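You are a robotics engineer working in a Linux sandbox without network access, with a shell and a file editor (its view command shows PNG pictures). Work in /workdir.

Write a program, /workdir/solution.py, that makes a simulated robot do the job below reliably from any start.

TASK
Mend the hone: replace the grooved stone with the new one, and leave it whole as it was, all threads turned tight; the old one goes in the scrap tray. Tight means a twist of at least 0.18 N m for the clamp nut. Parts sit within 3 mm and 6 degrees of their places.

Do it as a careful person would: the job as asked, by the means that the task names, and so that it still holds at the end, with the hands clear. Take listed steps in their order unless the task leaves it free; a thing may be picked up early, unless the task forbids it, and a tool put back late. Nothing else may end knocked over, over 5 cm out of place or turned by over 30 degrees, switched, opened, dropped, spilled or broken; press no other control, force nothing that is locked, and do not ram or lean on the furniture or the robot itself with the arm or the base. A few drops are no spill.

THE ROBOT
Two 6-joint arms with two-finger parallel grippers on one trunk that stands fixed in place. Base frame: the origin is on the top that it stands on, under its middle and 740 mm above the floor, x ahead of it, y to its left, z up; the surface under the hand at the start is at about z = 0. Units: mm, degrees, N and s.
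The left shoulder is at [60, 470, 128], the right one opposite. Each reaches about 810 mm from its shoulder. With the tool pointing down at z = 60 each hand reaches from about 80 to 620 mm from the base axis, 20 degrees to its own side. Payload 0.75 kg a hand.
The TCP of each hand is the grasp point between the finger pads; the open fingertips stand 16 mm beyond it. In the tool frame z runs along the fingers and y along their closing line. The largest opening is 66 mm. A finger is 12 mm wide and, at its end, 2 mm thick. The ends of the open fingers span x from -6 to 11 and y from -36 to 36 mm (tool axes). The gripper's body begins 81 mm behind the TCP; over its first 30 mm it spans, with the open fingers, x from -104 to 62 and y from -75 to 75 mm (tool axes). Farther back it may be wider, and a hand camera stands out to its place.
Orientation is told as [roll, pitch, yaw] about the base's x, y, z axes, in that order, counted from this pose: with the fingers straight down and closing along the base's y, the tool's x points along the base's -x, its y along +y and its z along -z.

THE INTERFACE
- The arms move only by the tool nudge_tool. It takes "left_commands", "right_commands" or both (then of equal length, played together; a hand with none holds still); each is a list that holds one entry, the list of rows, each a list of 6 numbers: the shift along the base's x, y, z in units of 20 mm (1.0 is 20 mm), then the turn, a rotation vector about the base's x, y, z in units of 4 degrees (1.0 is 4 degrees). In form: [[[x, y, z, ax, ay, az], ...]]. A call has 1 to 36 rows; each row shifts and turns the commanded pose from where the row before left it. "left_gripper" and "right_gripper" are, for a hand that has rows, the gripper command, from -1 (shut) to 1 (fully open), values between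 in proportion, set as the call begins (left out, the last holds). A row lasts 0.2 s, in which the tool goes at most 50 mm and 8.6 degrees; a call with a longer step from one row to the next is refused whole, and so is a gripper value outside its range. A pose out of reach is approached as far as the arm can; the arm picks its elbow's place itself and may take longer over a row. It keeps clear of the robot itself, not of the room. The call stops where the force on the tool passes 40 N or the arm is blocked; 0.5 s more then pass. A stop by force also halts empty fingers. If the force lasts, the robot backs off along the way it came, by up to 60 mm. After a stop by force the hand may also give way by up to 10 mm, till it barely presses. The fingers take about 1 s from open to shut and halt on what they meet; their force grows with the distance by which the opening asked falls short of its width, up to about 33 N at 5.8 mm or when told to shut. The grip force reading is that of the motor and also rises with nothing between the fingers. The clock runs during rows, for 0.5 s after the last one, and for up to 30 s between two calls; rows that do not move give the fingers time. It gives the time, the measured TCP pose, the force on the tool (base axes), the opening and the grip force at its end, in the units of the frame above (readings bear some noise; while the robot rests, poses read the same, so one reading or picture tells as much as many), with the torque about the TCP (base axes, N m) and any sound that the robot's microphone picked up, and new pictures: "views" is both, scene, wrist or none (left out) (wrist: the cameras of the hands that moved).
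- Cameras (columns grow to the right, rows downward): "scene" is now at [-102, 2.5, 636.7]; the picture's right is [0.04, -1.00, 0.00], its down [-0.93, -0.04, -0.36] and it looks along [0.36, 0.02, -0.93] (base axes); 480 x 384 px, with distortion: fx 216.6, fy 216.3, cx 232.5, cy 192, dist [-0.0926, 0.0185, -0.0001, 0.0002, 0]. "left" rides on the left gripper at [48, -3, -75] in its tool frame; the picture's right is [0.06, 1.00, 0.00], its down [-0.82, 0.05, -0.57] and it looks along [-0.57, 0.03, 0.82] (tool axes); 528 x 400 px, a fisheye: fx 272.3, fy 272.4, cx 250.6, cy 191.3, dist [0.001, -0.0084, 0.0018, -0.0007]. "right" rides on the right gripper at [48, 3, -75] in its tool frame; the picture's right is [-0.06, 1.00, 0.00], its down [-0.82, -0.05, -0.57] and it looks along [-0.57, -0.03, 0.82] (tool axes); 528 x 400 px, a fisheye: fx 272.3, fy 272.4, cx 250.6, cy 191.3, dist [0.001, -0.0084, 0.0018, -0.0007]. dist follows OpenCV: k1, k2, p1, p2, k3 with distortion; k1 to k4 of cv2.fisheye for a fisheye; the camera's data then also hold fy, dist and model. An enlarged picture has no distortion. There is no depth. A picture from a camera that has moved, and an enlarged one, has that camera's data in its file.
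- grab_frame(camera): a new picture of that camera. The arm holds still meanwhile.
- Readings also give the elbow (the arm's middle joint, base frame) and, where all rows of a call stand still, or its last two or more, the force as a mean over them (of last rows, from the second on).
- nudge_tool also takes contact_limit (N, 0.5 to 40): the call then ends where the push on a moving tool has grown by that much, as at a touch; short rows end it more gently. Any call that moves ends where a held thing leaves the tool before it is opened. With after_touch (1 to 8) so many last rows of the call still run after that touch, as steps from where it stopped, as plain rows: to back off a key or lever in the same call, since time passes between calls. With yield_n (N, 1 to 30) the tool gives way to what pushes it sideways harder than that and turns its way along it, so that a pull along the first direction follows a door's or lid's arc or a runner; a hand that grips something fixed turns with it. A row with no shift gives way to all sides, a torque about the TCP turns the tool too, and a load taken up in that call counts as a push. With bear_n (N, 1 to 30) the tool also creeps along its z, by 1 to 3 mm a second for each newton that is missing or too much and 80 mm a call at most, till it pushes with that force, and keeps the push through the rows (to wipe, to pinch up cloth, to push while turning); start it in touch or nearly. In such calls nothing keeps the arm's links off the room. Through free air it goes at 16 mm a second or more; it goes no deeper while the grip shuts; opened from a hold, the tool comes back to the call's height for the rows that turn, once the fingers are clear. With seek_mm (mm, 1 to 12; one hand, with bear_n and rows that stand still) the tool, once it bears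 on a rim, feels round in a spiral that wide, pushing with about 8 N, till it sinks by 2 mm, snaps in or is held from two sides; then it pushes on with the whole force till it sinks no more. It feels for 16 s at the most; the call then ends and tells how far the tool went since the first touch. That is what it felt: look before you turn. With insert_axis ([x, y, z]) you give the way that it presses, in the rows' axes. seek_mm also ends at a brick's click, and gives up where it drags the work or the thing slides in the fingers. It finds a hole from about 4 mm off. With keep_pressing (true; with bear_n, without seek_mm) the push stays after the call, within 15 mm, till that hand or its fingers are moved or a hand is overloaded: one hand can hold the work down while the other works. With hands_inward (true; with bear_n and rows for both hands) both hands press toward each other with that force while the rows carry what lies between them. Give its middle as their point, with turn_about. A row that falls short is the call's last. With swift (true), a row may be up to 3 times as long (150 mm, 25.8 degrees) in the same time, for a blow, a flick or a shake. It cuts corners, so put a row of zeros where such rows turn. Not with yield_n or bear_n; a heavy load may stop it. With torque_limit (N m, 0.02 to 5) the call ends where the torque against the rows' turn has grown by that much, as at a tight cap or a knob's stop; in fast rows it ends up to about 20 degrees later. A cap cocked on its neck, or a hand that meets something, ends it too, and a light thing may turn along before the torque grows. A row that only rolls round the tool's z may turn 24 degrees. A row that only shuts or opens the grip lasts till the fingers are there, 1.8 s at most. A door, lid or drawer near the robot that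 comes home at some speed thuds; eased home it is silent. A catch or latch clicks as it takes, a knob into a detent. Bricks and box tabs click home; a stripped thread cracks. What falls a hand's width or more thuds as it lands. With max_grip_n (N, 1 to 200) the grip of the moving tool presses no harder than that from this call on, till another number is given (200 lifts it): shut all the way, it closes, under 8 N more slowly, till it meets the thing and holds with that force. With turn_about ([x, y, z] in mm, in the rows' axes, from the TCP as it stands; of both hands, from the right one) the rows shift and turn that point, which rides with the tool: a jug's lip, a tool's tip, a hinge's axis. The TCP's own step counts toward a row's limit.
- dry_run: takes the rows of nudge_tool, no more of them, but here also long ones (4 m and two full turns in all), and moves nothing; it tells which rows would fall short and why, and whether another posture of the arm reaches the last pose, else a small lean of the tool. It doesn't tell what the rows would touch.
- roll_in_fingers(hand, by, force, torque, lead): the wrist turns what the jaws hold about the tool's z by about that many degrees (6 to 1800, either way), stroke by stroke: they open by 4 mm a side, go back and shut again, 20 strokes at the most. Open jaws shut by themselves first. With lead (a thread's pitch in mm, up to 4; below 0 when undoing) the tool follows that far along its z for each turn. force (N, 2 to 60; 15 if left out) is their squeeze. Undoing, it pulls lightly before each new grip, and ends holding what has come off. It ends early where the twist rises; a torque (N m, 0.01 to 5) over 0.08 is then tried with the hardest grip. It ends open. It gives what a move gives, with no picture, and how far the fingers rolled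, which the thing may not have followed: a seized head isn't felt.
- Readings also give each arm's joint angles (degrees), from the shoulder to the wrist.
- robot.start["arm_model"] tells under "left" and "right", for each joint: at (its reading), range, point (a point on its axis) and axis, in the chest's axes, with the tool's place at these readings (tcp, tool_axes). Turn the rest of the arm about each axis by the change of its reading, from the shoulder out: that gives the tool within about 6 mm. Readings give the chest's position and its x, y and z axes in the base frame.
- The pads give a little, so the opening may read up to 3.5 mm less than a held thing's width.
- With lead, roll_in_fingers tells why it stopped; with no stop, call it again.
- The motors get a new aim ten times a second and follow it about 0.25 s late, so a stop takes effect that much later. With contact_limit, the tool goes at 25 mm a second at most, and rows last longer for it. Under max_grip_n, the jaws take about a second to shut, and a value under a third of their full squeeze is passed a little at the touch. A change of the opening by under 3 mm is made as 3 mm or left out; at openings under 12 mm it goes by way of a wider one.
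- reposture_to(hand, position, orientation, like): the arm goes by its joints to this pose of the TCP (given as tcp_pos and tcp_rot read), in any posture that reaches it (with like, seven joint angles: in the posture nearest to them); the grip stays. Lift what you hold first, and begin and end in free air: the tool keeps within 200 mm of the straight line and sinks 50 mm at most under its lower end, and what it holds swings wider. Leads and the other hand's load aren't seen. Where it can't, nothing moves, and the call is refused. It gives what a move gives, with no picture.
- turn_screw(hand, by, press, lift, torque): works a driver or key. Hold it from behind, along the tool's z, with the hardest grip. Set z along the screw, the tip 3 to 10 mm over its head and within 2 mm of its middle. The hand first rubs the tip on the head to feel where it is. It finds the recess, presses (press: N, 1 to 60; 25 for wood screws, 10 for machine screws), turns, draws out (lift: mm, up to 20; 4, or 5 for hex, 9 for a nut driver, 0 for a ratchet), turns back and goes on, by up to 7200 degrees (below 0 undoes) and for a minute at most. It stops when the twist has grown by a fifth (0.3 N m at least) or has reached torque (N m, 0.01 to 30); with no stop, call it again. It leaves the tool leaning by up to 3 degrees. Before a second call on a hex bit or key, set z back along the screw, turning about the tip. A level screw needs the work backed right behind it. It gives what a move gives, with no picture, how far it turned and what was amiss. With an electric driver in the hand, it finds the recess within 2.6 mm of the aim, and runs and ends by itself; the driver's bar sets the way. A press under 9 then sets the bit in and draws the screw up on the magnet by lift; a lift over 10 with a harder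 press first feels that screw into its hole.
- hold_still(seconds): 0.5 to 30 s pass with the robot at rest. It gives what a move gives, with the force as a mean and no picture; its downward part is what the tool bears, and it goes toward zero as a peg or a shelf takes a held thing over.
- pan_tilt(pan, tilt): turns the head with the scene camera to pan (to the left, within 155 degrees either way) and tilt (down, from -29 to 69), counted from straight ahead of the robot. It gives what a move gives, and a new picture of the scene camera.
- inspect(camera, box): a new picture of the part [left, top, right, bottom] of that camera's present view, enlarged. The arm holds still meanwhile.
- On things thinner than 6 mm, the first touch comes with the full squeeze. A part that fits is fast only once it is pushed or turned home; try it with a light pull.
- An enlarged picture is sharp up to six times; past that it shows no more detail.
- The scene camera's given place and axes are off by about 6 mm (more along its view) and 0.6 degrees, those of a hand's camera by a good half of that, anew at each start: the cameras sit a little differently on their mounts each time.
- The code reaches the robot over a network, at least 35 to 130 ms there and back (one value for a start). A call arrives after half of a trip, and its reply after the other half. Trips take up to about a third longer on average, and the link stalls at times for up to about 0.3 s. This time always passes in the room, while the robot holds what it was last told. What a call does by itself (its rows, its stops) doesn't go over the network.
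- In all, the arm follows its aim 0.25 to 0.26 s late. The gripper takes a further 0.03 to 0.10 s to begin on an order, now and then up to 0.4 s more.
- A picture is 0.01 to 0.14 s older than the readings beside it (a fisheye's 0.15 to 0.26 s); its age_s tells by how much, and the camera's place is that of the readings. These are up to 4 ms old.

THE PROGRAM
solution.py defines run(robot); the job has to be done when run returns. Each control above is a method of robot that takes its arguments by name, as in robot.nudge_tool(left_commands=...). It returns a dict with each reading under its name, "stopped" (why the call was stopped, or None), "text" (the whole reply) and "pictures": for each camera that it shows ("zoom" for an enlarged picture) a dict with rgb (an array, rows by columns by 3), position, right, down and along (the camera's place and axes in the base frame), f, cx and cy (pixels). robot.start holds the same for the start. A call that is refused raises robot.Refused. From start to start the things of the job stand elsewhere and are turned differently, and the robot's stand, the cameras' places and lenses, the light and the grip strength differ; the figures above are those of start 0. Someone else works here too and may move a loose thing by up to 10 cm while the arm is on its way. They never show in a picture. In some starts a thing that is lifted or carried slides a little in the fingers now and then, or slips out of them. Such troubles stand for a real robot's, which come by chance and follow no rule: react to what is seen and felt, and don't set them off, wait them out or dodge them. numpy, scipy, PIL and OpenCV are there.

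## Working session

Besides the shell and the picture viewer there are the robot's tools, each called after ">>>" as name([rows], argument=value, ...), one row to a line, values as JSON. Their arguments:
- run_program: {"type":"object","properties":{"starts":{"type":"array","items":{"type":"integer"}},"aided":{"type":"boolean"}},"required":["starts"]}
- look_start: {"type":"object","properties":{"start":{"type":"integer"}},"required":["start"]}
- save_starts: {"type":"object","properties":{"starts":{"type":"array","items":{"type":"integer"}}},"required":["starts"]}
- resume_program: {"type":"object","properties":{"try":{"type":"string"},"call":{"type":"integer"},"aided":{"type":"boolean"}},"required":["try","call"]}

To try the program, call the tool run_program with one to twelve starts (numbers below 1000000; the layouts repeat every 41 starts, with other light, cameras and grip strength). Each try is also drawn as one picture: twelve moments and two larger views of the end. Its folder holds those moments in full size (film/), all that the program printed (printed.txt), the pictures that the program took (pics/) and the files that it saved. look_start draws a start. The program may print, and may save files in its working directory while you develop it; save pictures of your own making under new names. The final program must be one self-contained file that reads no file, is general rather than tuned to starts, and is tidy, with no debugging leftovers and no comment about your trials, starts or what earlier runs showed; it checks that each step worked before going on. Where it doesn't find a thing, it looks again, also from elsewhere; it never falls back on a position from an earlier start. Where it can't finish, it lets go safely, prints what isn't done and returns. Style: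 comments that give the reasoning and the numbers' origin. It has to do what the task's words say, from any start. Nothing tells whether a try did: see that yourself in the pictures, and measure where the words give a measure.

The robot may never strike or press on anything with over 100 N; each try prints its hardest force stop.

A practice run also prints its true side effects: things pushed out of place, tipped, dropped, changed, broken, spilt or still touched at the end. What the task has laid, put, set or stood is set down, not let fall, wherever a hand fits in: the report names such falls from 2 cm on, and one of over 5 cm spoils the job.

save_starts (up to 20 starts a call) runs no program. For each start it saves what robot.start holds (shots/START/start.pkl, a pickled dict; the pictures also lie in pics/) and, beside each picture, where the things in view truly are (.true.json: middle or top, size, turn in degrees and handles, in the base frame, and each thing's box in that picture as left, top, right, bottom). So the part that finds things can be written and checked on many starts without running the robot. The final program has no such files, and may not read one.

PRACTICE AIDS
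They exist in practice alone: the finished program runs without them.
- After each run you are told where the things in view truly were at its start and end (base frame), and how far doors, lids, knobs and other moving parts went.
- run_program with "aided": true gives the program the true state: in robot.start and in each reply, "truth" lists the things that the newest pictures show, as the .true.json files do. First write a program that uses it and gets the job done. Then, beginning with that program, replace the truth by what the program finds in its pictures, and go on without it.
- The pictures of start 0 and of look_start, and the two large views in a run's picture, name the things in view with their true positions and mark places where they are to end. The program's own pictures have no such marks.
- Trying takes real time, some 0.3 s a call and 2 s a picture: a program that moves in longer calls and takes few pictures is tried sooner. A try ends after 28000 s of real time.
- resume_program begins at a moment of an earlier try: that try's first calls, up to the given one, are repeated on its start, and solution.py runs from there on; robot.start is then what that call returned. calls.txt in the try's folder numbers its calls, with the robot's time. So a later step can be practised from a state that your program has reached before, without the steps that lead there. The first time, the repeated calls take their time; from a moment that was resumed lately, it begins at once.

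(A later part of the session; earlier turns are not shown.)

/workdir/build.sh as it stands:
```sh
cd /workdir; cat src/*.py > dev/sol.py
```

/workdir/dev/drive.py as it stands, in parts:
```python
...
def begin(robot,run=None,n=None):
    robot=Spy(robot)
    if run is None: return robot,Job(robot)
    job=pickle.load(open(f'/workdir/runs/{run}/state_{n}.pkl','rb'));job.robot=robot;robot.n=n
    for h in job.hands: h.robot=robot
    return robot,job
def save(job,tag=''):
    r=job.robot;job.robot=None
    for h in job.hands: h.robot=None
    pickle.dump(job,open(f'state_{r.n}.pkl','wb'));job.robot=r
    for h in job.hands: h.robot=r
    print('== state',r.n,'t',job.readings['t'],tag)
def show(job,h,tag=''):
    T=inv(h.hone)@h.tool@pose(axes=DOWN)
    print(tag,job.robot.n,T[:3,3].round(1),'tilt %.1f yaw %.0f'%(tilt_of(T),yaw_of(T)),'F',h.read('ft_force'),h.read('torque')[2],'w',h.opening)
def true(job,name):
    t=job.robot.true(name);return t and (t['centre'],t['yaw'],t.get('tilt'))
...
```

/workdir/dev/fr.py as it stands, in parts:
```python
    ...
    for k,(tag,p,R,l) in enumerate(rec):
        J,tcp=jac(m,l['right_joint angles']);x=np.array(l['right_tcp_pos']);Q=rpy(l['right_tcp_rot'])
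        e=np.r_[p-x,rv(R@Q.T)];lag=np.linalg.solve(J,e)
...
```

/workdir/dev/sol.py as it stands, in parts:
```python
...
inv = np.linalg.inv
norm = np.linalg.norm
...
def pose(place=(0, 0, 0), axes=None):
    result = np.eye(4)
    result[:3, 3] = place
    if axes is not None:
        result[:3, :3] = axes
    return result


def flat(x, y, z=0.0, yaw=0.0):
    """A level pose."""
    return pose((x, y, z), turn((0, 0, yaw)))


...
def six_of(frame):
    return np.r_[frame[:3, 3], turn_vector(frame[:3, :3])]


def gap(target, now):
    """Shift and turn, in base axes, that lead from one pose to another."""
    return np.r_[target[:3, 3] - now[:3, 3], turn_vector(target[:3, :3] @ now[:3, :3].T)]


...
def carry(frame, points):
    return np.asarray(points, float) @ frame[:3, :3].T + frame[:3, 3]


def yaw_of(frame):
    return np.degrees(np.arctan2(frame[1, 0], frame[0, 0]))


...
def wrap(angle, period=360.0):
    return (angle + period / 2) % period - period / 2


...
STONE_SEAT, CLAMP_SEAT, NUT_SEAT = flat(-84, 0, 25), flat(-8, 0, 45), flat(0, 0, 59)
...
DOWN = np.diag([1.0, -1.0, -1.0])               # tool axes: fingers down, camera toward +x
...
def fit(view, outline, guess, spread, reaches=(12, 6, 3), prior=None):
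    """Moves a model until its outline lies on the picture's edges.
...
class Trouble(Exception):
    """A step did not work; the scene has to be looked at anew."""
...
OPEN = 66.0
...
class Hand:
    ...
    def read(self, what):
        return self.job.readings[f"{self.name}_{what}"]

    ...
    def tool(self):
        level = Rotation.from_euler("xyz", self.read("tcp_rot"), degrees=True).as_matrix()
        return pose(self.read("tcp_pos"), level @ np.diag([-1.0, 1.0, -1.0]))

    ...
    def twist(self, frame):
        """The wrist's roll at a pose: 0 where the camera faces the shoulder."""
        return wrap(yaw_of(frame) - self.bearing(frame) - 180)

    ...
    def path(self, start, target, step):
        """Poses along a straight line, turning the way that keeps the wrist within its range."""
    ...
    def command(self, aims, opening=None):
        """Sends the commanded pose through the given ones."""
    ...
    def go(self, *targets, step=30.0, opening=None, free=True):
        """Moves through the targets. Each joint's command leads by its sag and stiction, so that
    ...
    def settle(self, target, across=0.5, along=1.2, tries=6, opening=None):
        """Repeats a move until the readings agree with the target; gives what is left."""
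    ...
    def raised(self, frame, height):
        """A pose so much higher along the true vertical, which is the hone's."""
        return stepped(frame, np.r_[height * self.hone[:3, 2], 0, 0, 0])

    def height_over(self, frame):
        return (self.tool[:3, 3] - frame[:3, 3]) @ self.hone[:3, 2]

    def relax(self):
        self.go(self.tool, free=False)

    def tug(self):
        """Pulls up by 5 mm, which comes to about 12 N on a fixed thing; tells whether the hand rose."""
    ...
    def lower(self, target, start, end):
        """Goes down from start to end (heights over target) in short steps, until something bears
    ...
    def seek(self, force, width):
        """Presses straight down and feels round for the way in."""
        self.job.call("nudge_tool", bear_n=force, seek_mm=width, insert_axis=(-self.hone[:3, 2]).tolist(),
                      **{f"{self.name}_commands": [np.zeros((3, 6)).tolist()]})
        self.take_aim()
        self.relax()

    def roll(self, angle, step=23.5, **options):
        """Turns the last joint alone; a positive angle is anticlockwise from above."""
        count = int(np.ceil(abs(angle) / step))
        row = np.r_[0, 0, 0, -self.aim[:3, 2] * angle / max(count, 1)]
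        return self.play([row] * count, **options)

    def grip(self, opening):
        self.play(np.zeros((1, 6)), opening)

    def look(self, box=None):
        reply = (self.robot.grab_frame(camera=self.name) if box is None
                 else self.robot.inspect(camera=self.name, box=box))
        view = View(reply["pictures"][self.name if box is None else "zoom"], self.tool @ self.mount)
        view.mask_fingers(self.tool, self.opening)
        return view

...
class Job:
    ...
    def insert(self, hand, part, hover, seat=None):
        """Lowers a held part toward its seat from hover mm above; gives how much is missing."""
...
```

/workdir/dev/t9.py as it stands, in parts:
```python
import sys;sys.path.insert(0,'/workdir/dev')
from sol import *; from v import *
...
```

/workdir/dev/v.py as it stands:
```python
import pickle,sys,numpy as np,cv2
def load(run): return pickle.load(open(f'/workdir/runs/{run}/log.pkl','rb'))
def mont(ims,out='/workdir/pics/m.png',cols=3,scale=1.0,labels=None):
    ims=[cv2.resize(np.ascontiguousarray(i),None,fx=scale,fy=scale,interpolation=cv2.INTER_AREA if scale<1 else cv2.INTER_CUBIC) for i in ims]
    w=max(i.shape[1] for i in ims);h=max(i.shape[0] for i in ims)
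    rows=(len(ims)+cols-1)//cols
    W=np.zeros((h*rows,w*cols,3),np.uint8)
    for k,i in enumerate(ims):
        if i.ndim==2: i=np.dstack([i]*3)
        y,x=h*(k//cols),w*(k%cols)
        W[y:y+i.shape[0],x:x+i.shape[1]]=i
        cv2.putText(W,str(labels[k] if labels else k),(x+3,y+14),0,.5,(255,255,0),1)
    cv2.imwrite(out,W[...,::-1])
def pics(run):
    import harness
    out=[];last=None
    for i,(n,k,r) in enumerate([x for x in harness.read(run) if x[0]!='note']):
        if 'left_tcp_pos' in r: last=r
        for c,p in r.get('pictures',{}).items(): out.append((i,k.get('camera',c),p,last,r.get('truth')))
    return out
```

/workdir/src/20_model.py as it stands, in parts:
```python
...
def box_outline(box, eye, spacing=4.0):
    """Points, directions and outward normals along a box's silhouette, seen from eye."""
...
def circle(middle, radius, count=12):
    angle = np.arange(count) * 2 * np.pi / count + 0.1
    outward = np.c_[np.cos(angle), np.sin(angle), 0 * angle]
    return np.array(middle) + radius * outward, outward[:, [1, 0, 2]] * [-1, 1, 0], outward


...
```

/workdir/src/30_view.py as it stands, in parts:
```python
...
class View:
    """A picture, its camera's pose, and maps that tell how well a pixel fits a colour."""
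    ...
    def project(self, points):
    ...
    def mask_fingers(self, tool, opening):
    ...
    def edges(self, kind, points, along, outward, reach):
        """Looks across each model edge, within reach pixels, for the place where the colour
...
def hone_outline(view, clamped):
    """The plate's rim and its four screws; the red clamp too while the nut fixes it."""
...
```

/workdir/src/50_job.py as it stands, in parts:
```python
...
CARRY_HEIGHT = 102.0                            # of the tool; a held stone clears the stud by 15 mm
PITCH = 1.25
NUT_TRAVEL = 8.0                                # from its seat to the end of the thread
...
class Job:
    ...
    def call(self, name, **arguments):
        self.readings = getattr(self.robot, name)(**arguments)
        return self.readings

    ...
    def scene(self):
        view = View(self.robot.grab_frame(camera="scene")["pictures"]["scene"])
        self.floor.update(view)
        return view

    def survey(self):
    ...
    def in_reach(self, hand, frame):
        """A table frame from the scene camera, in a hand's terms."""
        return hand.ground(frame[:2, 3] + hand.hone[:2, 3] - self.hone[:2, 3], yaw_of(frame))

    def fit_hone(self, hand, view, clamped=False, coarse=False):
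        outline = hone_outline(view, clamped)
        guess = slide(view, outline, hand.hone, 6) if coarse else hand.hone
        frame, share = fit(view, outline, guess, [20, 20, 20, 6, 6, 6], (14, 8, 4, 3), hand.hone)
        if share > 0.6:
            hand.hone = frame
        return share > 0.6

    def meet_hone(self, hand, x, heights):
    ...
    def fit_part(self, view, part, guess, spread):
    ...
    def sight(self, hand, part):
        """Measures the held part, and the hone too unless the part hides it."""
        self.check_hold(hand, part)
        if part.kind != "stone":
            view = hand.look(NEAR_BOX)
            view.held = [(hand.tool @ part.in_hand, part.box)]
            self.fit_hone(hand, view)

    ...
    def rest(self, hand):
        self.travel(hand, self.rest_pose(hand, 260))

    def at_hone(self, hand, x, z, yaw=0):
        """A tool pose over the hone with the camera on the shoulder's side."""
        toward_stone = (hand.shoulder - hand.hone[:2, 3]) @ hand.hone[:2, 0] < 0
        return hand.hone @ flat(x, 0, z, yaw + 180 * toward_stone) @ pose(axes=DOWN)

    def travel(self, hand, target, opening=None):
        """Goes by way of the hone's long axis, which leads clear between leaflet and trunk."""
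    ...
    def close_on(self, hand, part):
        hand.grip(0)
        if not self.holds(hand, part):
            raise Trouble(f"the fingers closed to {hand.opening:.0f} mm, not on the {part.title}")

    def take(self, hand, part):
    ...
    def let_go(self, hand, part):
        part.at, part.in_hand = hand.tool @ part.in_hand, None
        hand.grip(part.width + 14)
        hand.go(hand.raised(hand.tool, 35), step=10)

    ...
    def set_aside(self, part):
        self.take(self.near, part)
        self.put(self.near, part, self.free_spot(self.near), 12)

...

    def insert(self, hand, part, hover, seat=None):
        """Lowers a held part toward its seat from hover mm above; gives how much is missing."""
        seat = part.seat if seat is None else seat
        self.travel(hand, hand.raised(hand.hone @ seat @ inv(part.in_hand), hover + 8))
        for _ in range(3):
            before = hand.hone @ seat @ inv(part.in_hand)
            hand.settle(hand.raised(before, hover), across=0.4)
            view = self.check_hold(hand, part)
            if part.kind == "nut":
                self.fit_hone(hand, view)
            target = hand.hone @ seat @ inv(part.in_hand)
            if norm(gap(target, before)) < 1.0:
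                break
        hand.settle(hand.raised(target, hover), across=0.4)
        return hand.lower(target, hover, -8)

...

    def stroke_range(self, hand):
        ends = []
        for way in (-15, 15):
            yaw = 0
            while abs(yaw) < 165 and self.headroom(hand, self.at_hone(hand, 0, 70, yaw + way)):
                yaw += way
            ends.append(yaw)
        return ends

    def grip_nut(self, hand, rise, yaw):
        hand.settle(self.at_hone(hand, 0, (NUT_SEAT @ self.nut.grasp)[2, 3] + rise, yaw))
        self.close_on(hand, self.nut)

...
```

```bash
cd /workdir; cat > /tmp/a.py <<'E'
import sys; sys.path.insert(0,'/workdir/dev')
from v import *; from sol import *; from harness import *
job=pickle.load(open('runs/030_start1/state_273.pkl','rb'));A=job.near
P=[p for p in pics('030_start1') if p[1]!='scene' and p[2]['f']<800]
ims=[]
for i,c,lens,last,tr in P[4:10]:
    job.readings=last
    v=View(lens,A.tool@A.mount);v.mask_fingers(A.tool,A.opening);v.held=[(A.tool@job.nut.in_hand,NUT)]
    o=hone_outline(v,False)
    f,s=fit(v,o,A.hone,[20,20,20,6,6,6],(14,8,4,3))
    print(i+249,s,six_of(inv(A.hone)@f),last['right_tcp_pos'],last['right_tcp_rot'],last['right_ft_force'],last['right_torque'])
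    im=lens['rgb'].copy()
    for k,p,a,ou in o(f):
        if not len(p): continue
        px,n,ok=v.edges(k,carry(f,p),a@f[:3,:3].T,ou@f[:3,:3].T,3)
        for q in v.project(carry(f,p)): cv2.circle(im,tuple(np.rint(q).astype(int)),1,(255,255,0),-1)
    for q in v.project(carry(f@CLAMP_SEAT,box_outline(CLAMP,carry(inv(f@CLAMP_SEAT),v.eye))[0])): cv2.circle(im,tuple(np.rint(q).astype(int)),1,(0,0,255),-1)
    ims.append(im)
mont(ims,cols=3,scale=.85)
E
python3 /tmp/a.py
```

```text
272 0.8106060606060606 [-0.   -0.    0.   -0.01 -0.    0.  ] [142.3, -2.9, 79.2] [-0.9, -2.1, 89.0] [1.2, 1.6, 0.3] [-0.19, 0.07, -0.01]
279 0.864406779661017 [-0.03 -0.2  -0.27 -1.78 -0.18 -0.02] [141.9, -2.4, 79.2] [-1.2, -2.0, 101.4] [-0.4, -1.6, -7.5] [0.18, -0.04, -0.04]
287 0.8376068376068376 [ 0.03  0.   -0.29  2.05 -0.24 -0.02] [142.5, -2.7, 80.0] [-0.6, -2.1, 81.4] [0.9, -0.4, -3.6] [-0.05, 0.08, 0.03]
295 0.9577464788732394 [ 0.03 -0.52  1.56 -2.42 -0.39 -0.11] [142.9, -3.3, 80.6] [0.4, -2.0, 51.5] [0.4, 0.9, -3.0] [-0.14, -0.1, 0.01]
303 0.9649122807017544 [-0.11 -0.2  -1.05 -1.6   0.42  0.11] [143.0, -3.9, 80.9] [1.5, -1.1, 2.1] [0.4, 0.7, -1.2] [-0.17, 0.03, 0.0]
311 1.0 [ 0.   -0.22 -0.03  0.   -0.87  0.05] [142.4, -4.5, 81.2] [0.5, 1.5, -92.0] [-0.1, 1.1, -1.7] [-0.16, -0.18, -0.04]
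```

View /workdir/pics/m.png

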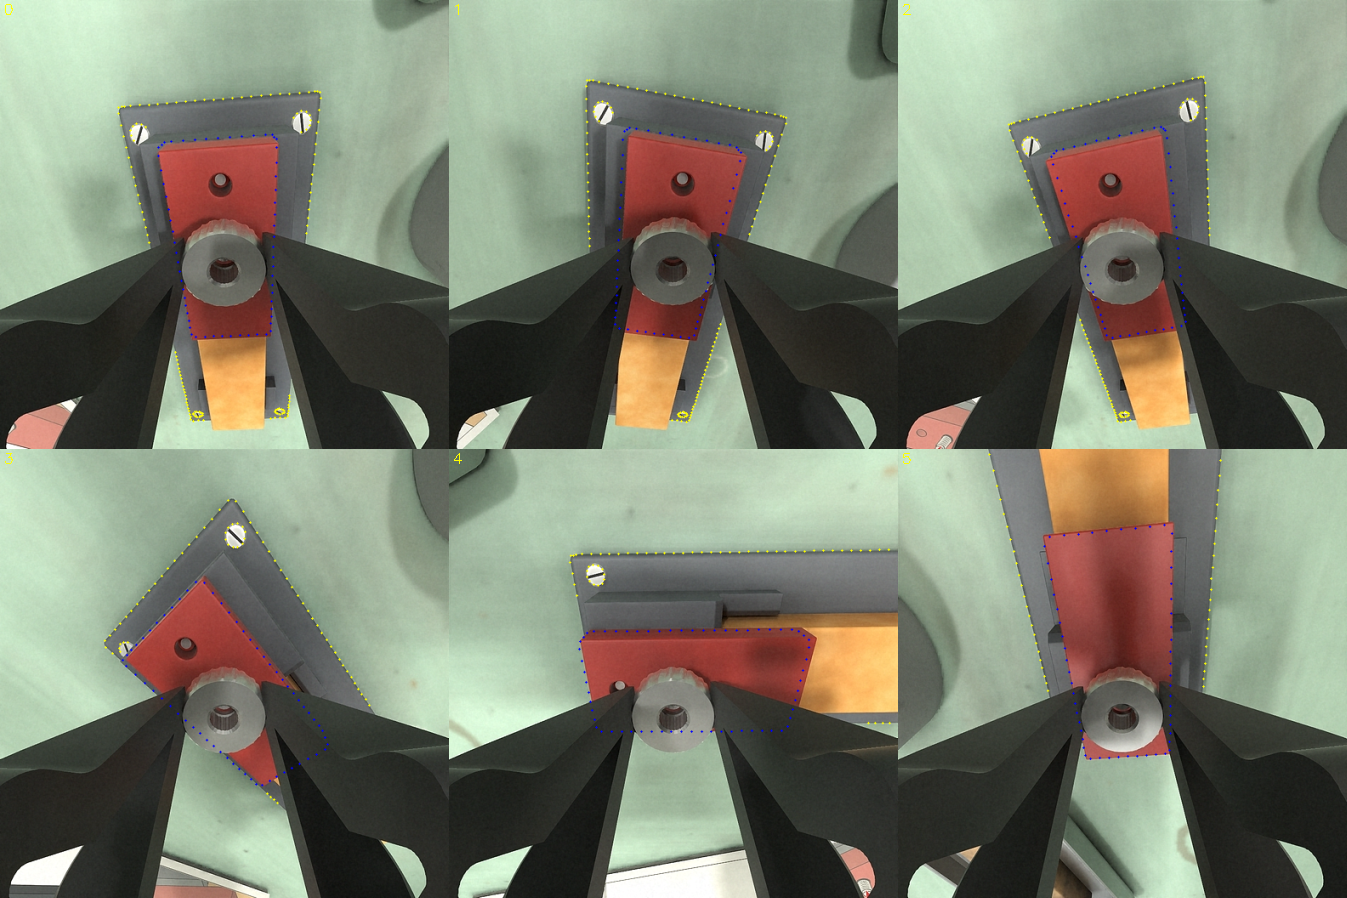

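```bash
cd /workdir; python3 - <<'E'
p='src/50_job.py';s=open(p).read()
s=s.replace('''        frame, share = fit(view, outline, guess, [20, 20, 20, 6, 6, 6], (14, 8, 4, 3), hand.hone)
''','''        tilt = 6 if clamped else 0.05           # the plate alone is too flat to tell its tilt
        frame, share = fit(view, outline, guess, [20, 20, 20, tilt, tilt, 6], (14, 8, 4, 3), hand.hone)
''')
s+='''
    def nut_yaw(self, hand):
        return wrap(yaw_of(inv(self.at_hone(hand, 0, 0) @ pose(axes=DOWN)) @ hand.tool @ pose(axes=DOWN)))

    def run_down(self):
        hand = self.near
        first, last = self.stroke_range(hand)
        turned = 0
        while turned < 9 * 360:
            hand.roll(last - self.nut_yaw(hand))
            self.grip_nut(hand, max(NUT_TRAVEL - PITCH * turned / 360, 0), last)
            snug = hand.roll(first - last, step=12, torque_limit=0.12)
            turned += last - self.nut_yaw(hand)
            print("stroke", turned, snug, hand.height_over(hand.hone), hand.opening, hand.read("torque"))
            hand.relax()
            hand.grip(38)
            if snug:
                return

    def tighten(self):
        hand = self.near
        first, last = self.stroke_range(hand)
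        start = min(last, 45)
        hand.settle(self.at_hone(hand, 0, 71, start) @ pose((-2.5, 0, 0)))
        self.close_on(hand, self.nut)
        axis = pose(hand.aim[:3, 3] + 2.5 * hand.aim[:3, 0], hand.hone[:3, :3])
        for _ in range(20):
            hand.command([axis @ flat(0, 0, 0, -3) @ inv(axis) @ hand.aim])
            torques = [self.call("hold_still", seconds=0.5)[f"{hand.name}_torque"][2] for _ in range(3)]
            print("tighten", self.nut_yaw(hand), torques, hand.opening, hand.read("ft_force"), gap(hand.aim, hand.tool)[5], self.robot.true("clamp nut")["yaw"])
            if np.mean(torques) > 0.31:
                break
        hand.relax()
        hand.grip(38)
'''
open(p,'w').write(s)
E
sh build.sh; cat > solution.py <<'E'
import sys; sys.path.insert(0,'/workdir/dev')
from drive import *; from drive import _fit
def run(robot):
    robot,job=begin(robot,'030_start1',273); A,B=job.near,job.far
    job.call('hold_still',seconds=.5)
    nut=job.nut
    first,last=job.stroke_range(A)
    A.go(A.raised(A.tool,-2),free=False)
    print(A.roll(max(first,-90),step=12,torque_limit=.15));show(job,A);print(true(job,'clamp nut'))
    print('tug',A.tug())
    A.grip(38);nut.in_hand=None
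    job.run_down();print(true(job,'clamp nut'),true(job,'stone clamp'));save(job,'snug')
    job.tighten();print(true(job,'clamp nut'),true(job,'stone clamp'))
    A.go(A.raised(A.tool,40));job.rest(A)
E
```

```text
(no output)
```

>>> resume_program(try="030_start1", call=273, aided=true)

```text
start 1: the program ran to its end; ended at 626 s after 128 calls; force stops 0; side effects: none; picture: runs/031_start1/film.png
truly, at the start (base frame, mm): new stone middle [201.0, 296.0, 13.0], turned -12.0 degrees; stone clamp middle [145.0, -1.0, 45.0], turned -90.0 degrees; clamp nut middle [145.0, -9.0, 59.0], turned -90.0 degrees; grooved stone middle [145.0, 75.0, 25.0], turned -90.0 degrees; tray top [56.0, -178.0, 4.0], turned -70.0 degrees; honing leaflet middle [416.0, 19.0, 133.0], turned -74.0 degrees; scrap tray middle [56.0, -178.0, 13.0], turned -70.0 degrees
truly, at the end (base frame, mm): new stone middle [145.0, 74.0, 25.0], turned -90.0 degrees; stone clamp middle [145.0, 0.0, 45.0], turned -90.0 degrees; clamp nut middle [145.0, -9.0, 59.0], turned 152.0 degrees; grooved stone middle [60.0, -177.0, 17.0], turned -71.0 degrees; tray top [56.0, -178.0, 4.0], turned -70.0 degrees; middling rawhide disc middle [205.0, -650.0, 7.0], turned -90.0 degrees; wide brass plate middle [115.0, -650.0, 4.0], turned -90.0 degrees; steel spacer middle [25.0, -650.0, 4.0], turned -90.0 degrees; scrap tray middle [56.0, -178.0, 13.0], turned -70.0 degrees; smallest rawhide disc middle [115.0, -740.0, 7.0], turned -90.0 degrees
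False
 276 [-0.5  0.9 78.8] tilt 0.4 yaw -90 F [0.1, -1.5, 1.2] 0.03 w 24.8
([145.0, -9.0, 66.0], 87.0, 0)
tug False
stroke 314.41886078133734 False 78.6013495472885 24.8 [0.08, -0.18, -0.01]
stroke 628.6378271827487 False 78.1940660105373 24.1 [0.05, -0.14, 0.03]
stroke 943.2527489107208 False 75.40662762583187 24.8 [-0.05, -0.15, -0.01]
stroke 1257.9695393592424 False 75.39959106003676 24.1 [0.09, -0.11, 0.03]
stroke 1572.384548933088 False 74.40008830423294 24.8 [0.03, -0.18, 0.05]
stroke 1886.501629614891 False 73.49886098966974 24.1 [0.0, -0.26, 0.04]
  [331] stopped: stopped in row 19 (right hand): the torque grew by the amount asked; the commanded pose is now the measured one
stroke 2084.6930217426107 True 72.29610801402565 24.1 [0.0, 0.14, 0.04]
([145.0, -9.0, 59.0], 174.0, 0) ([145.0, 0.0, 45.0], -90.0, 0)
== state 336 t 560.7 snug
tighten 42.68728061226187 [0.13, 0.13, 0.09] 24.5 [1.0, 2.3, 0.0] -0.864507681463214 172.0
tighten 39.58595819715913 [0.09, 0.1, 0.06] 24.5 [0.3, 1.7, 0.5] -0.7650969937655562 171.0
tighten 36.68732167430397 [0.09, 0.12, 0.1] 24.3 [1.0, 2.7, -0.5] -0.8624954672112132 169.0
tighten 33.58869696617913 [0.13, 0.14, 0.08] 24.3 [0.7, 2.2, -0.2] -0.7597761380089313 167.0
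tighten 30.987258485943215 [0.12, 0.2, 0.14] 24.3 [0.1, -0.4, -0.2] -1.1623445874613283 165.0
tighten 28.186014701866497 [0.18, 0.18, 0.17] 24.3 [-0.6, -1.1, 1.0] -1.362540253465506 162.0
tighten 25.38721464563227 [0.23, 0.2, 0.13] 24.3 [-0.2, -2.4, -0.2] -1.5646964669343144 160.0
tighten 22.488373059489135 [0.26, 0.23, 0.2] 24.3 [0.0, -1.6, 0.0] -1.6615544022436792 158.0
tighten 19.58734716952057 [0.33, 0.2, 0.23] 24.3 [1.2, 1.6, 0.1] -1.7615637055575972 156.0
tighten 16.886392275594346 [0.32, 0.25, 0.26] 24.3 [0.0, 1.2, -0.1] -2.064447765110288 154.0
tighten 13.887576136525524 [0.37, 0.32, 0.28] 24.5 [-0.2, 1.1, -0.3] -2.0608807591416274 152.0
([145.0, -9.0, 59.0], 152.0, 0) ([145.0, 0.0, 45.0], -90.0, 0)
```

```bash
cd /workdir; cat runs/031_start1/printed.txt | cut -c1-250 | head -60
```

```text
False
 276 [-0.5  0.9 78.8] tilt 0.4 yaw -90 F [0.1, -1.5, 1.2] 0.03 w 24.8
([145.0, -9.0, 66.0], 87.0, 0)
tug False
stroke 314.41886078133734 False 78.6013495472885 24.8 [0.08, -0.18, -0.01]
stroke 628.6378271827487 False 78.1940660105373 24.1 [0.05, -0.14, 0.03]
stroke 943.2527489107208 False 75.40662762583187 24.8 [-0.05, -0.15, -0.01]
stroke 1257.9695393592424 False 75.39959106003676 24.1 [0.09, -0.11, 0.03]
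stroke 1572.384548933088 False 74.40008830423294 24.8 [0.03, -0.18, 0.05]
stroke 1886.501629614891 False 73.49886098966974 24.1 [0.0, -0.26, 0.04]
  [331] stopped: stopped in row 19 (right hand): the torque grew by the amount asked; the commanded pose is now the measured one
stroke 2084.6930217426107 True 72.29610801402565 24.1 [0.0, 0.14, 0.04]
([145.0, -9.0, 59.0], 174.0, 0) ([145.0, 0.0, 45.0], -90.0, 0)
== state 336 t 560.7 snug
tighten 42.68728061226187 [0.13, 0.13, 0.09] 24.5 [1.0, 2.3, 0.0] -0.864507681463214 172.0
tighten 39.58595819715913 [0.09, 0.1, 0.06] 24.5 [0.3, 1.7, 0.5] -0.7650969937655562 171.0
tighten 36.68732167430397 [0.09, 0.12, 0.1] 24.3 [1.0, 2.7, -0.5] -0.8624954672112132 169.0
tighten 33.58869696617913 [0.13, 0.14, 0.08] 24.3 [0.7, 2.2, -0.2] -0.7597761380089313 167.0
tighten 30.987258485943215 [0.12, 0.2, 0.14] 24.3 [0.1, -0.4, -0.2] -1.1623445874613283 165.0
tighten 28.186014701866497 [0.18, 0.18, 0.17] 24.3 [-0.6, -1.1, 1.0] -1.362540253465506 162.0
tighten 25.38721464563227 [0.23, 0.2, 0.13] 24.3 [-0.2, -2.4, -0.2] -1.5646964669343144 160.0
tighten 22.488373059489135 [0.26, 0.23, 0.2] 24.3 [0.0, -1.6, 0.0] -1.6615544022436792 158.0
tighten 19.58734716952057 [0.33, 0.2, 0.23] 24.3 [1.2, 1.6, 0.1] -1.7615637055575972 156.0
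tighten 16.886392275594346 [0.32, 0.25, 0.26] 24.3 [0.0, 1.2, -0.1] -2.064447765110288 154.0
tighten 13.887576136525524 [0.37, 0.32, 0.28] 24.5 [-0.2, 1.1, -0.3] -2.0608807591416274 152.0
([145.0, -9.0, 59.0], 152.0, 0) ([145.0, 0.0, 45.0], -90.0, 0)
```

```bash
cd /workdir; python3 - <<'E'
p='src/50_job.py';s=open(p).read()
a=s.index('    def insert(self, hand, part, hover, seat=None):');
s=s[:a]+'''    # ------------------------------------------------------------ mounting

    def off_seat(self, hand, part, seat):
        return six_of(inv(hand.hone @ seat) @ hand.tool @ part.in_hand)

    def align(self, hand, part, seat, hover):
        """Brings a held part to hover mm over a seat; gives the tool's pose for the seated part."""
        self.travel(hand, hand.raised(hand.hone @ seat @ inv(part.in_hand), hover + 8))
        for _ in range(4):
            before = hand.hone @ seat @ inv(part.in_hand)
            hand.settle(hand.raised(before, hover), across=0.4)
            self.sight(hand, part)
            target = hand.hone @ seat @ inv(part.in_hand)
            if norm(gap(target, before)) < 1.0:
                break
        hand.settle(hand.raised(target, hover), across=0.4)
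        return target

    def press_home(self, hand, part, seat):
        hand.seek(10, 3)
        self.sight(hand, part)
        off = self.off_seat(hand, part, seat)
        print("off", part.title, off)
        if off[2] > 4 or norm(off[3:5]) > 3.5:
            raise Trouble(f"the {part.title} stops {off[2]:.0f} mm short of its seat")
        self.let_go(hand, part)
        part.mounted = True

    def mount_stone(self):
        hand, part = self.far, self.new
        self.take(hand, part)
        seat = min((part.seat @ flat(0, 0, 0, yaw) for yaw in (0, 180)),
                   key=lambda seat: abs(hand.twist(hand.hone @ seat @ part.grasp)))
        # The block's top comes first, 26 mm over the seat; the stone passes it 2 mm clear.
        target = self.align(hand, part, flat(-2, 0) @ seat, 31)
        hand.go(hand.raised(target, 20), step=4)
        hand.settle(hand.raised(hand.hone @ flat(0.5, 0) @ seat @ inv(part.in_hand), 15), tries=3)
        self.press_home(hand, part, seat)
        self.travel(hand, self.at_hone(hand, part.seat[0, 3], CARRY_HEIGHT), opening=OPEN)
        view = hand.look()
        self.fit_hone(hand, view)
        frame = self.fit_part(view, part, hand.hone @ seat, [8, 8, 8, 1, 5, 5])
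        print("stone seen", frame is not None and six_of(inv(hand.hone @ seat) @ frame))
        self.rest(hand)

    def mount_clamp(self):
        hand, part = self.near, self.clamp
        self.take(hand, part)
        self.align(hand, part, part.seat, 28)
        self.press_home(hand, part, part.seat)

    # ------------------------------------------------------------ the nut

'''+s[s.index('    def stroke_range'):s.index('    def run_down')]+'''    def start_nut(self):
        hand, nut = self.near, self.nut
        self.take(hand, nut)
        seat = inv(hand.hone) @ self.at_hone(hand, 0, NUT_SEAT[2, 3]) @ pose(axes=DOWN)
        hand.lower(self.align(hand, nut, seat, 14), 14, 2)
        self.sight(hand, nut)
        off = self.off_seat(hand, nut, seat)
        print("off nut", off, "in hand", six_of(nut.in_hand @ nut.grasp))
        if norm(off[:2]) > 1.8 or off[2] > 9.5 or norm(off[3:5]) > 4:
            raise Trouble("the nut misses the stud")
        hand.go(hand.raised(hand.tool, -2), free=False)
        hand.roll(max(self.stroke_range(hand)[0], -90), step=12, torque_limit=0.15)
        if hand.tug():
            raise Trouble("the thread does not catch")
        nut.in_hand, nut.mounted = None, True
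        hand.grip(38)

    def run_down(self):
        hand = self.near
        first, last = self.stroke_range(hand)
        turned = 0
        while turned < 9 * 360:
            hand.roll(last - self.nut_yaw(hand))
            self.grip_nut(hand, max(NUT_TRAVEL - PITCH * turned / 360, 0), last)
            snug = hand.roll(first - last, step=12, torque_limit=0.12)
            turned += last - self.nut_yaw(hand)
            print("stroke", round(turned), snug, round(hand.height_over(hand.hone), 1), hand.opening, hand.read("torque"))
            hand.relax()
            hand.grip(38)
            if snug and turned > 4 * 360:
                return
        raise Trouble("the nut does not come to its seat")

    def tighten(self):
        hand = self.near
        first, last = self.stroke_range(hand)
        start = min(last, 45)
        hand.roll(start - self.nut_yaw(hand))
        hand.settle(self.at_hone(hand, 0, 71, start) @ pose((-2.5, 0, 0)))
        self.close_on(hand, self.nut)
        axis = pose(hand.aim[:3, 3] + 2.5 * hand.aim[:3, 0], hand.hone[:3, :3])
        for _ in range(25):
            hand.command([axis @ flat(0, 0, 0, -3) @ inv(axis) @ hand.aim])
            torques = [hand.read("torque")[2]] + [self.call("hold_still", seconds=0.5)[f"{hand.name}_torque"][2] for _ in range(3)]
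            print("tighten", round(self.nut_yaw(hand)), torques, hand.opening, hand.read("ft_force"), round(gap(hand.aim, hand.tool)[5], 2))
            if np.mean(torques) > 0.30 or hand.opening < 23:
                break
        hand.relax()
        hand.grip(38)
        hand.go(hand.raised(hand.tool, 40))
        self.rest(hand)

    # ------------------------------------------------------------ the whole

    def prepare(self):
        self.survey()
        self.meet_hone(self.far, -81, (120, 90, 66))
        self.rest(self.far)
        self.new.at = self.in_reach(self.far, self.new.at)
        self.meet_hone(self.near, 0, (120, 90))

    def steps(self):
        return [("find the things", self.prepare),
                ("undo the nut", self.unscrew),
                ("set the nut aside", lambda: self.set_aside(self.nut)),
                ("set the clamp aside", lambda: self.set_aside(self.clamp)),
                ("scrap the grooved stone", self.scrap),
                ("lay the new stone in", self.mount_stone),
                ("put the clamp on", self.mount_clamp),
                ("start the nut", self.start_nut),
                ("run the nut down", self.run_down),
                ("tighten the nut", self.tighten)]
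'''
open(p,'w').write(s)
E
sh build.sh; cat > solution.py <<'E'
import sys; sys.path.insert(0,'/workdir/dev')
from drive import *; from drive import _fit
def run(robot):
    robot,job=begin(robot)
    for title,step in job.steps():
        try: step()
        except Trouble as t:
            print('TROUBLE',title,t,robot.n);save(job,'trouble');job.scene();job.near.look();job.far.look();return
        save(job,title)
E
```

```text
(no output)
```

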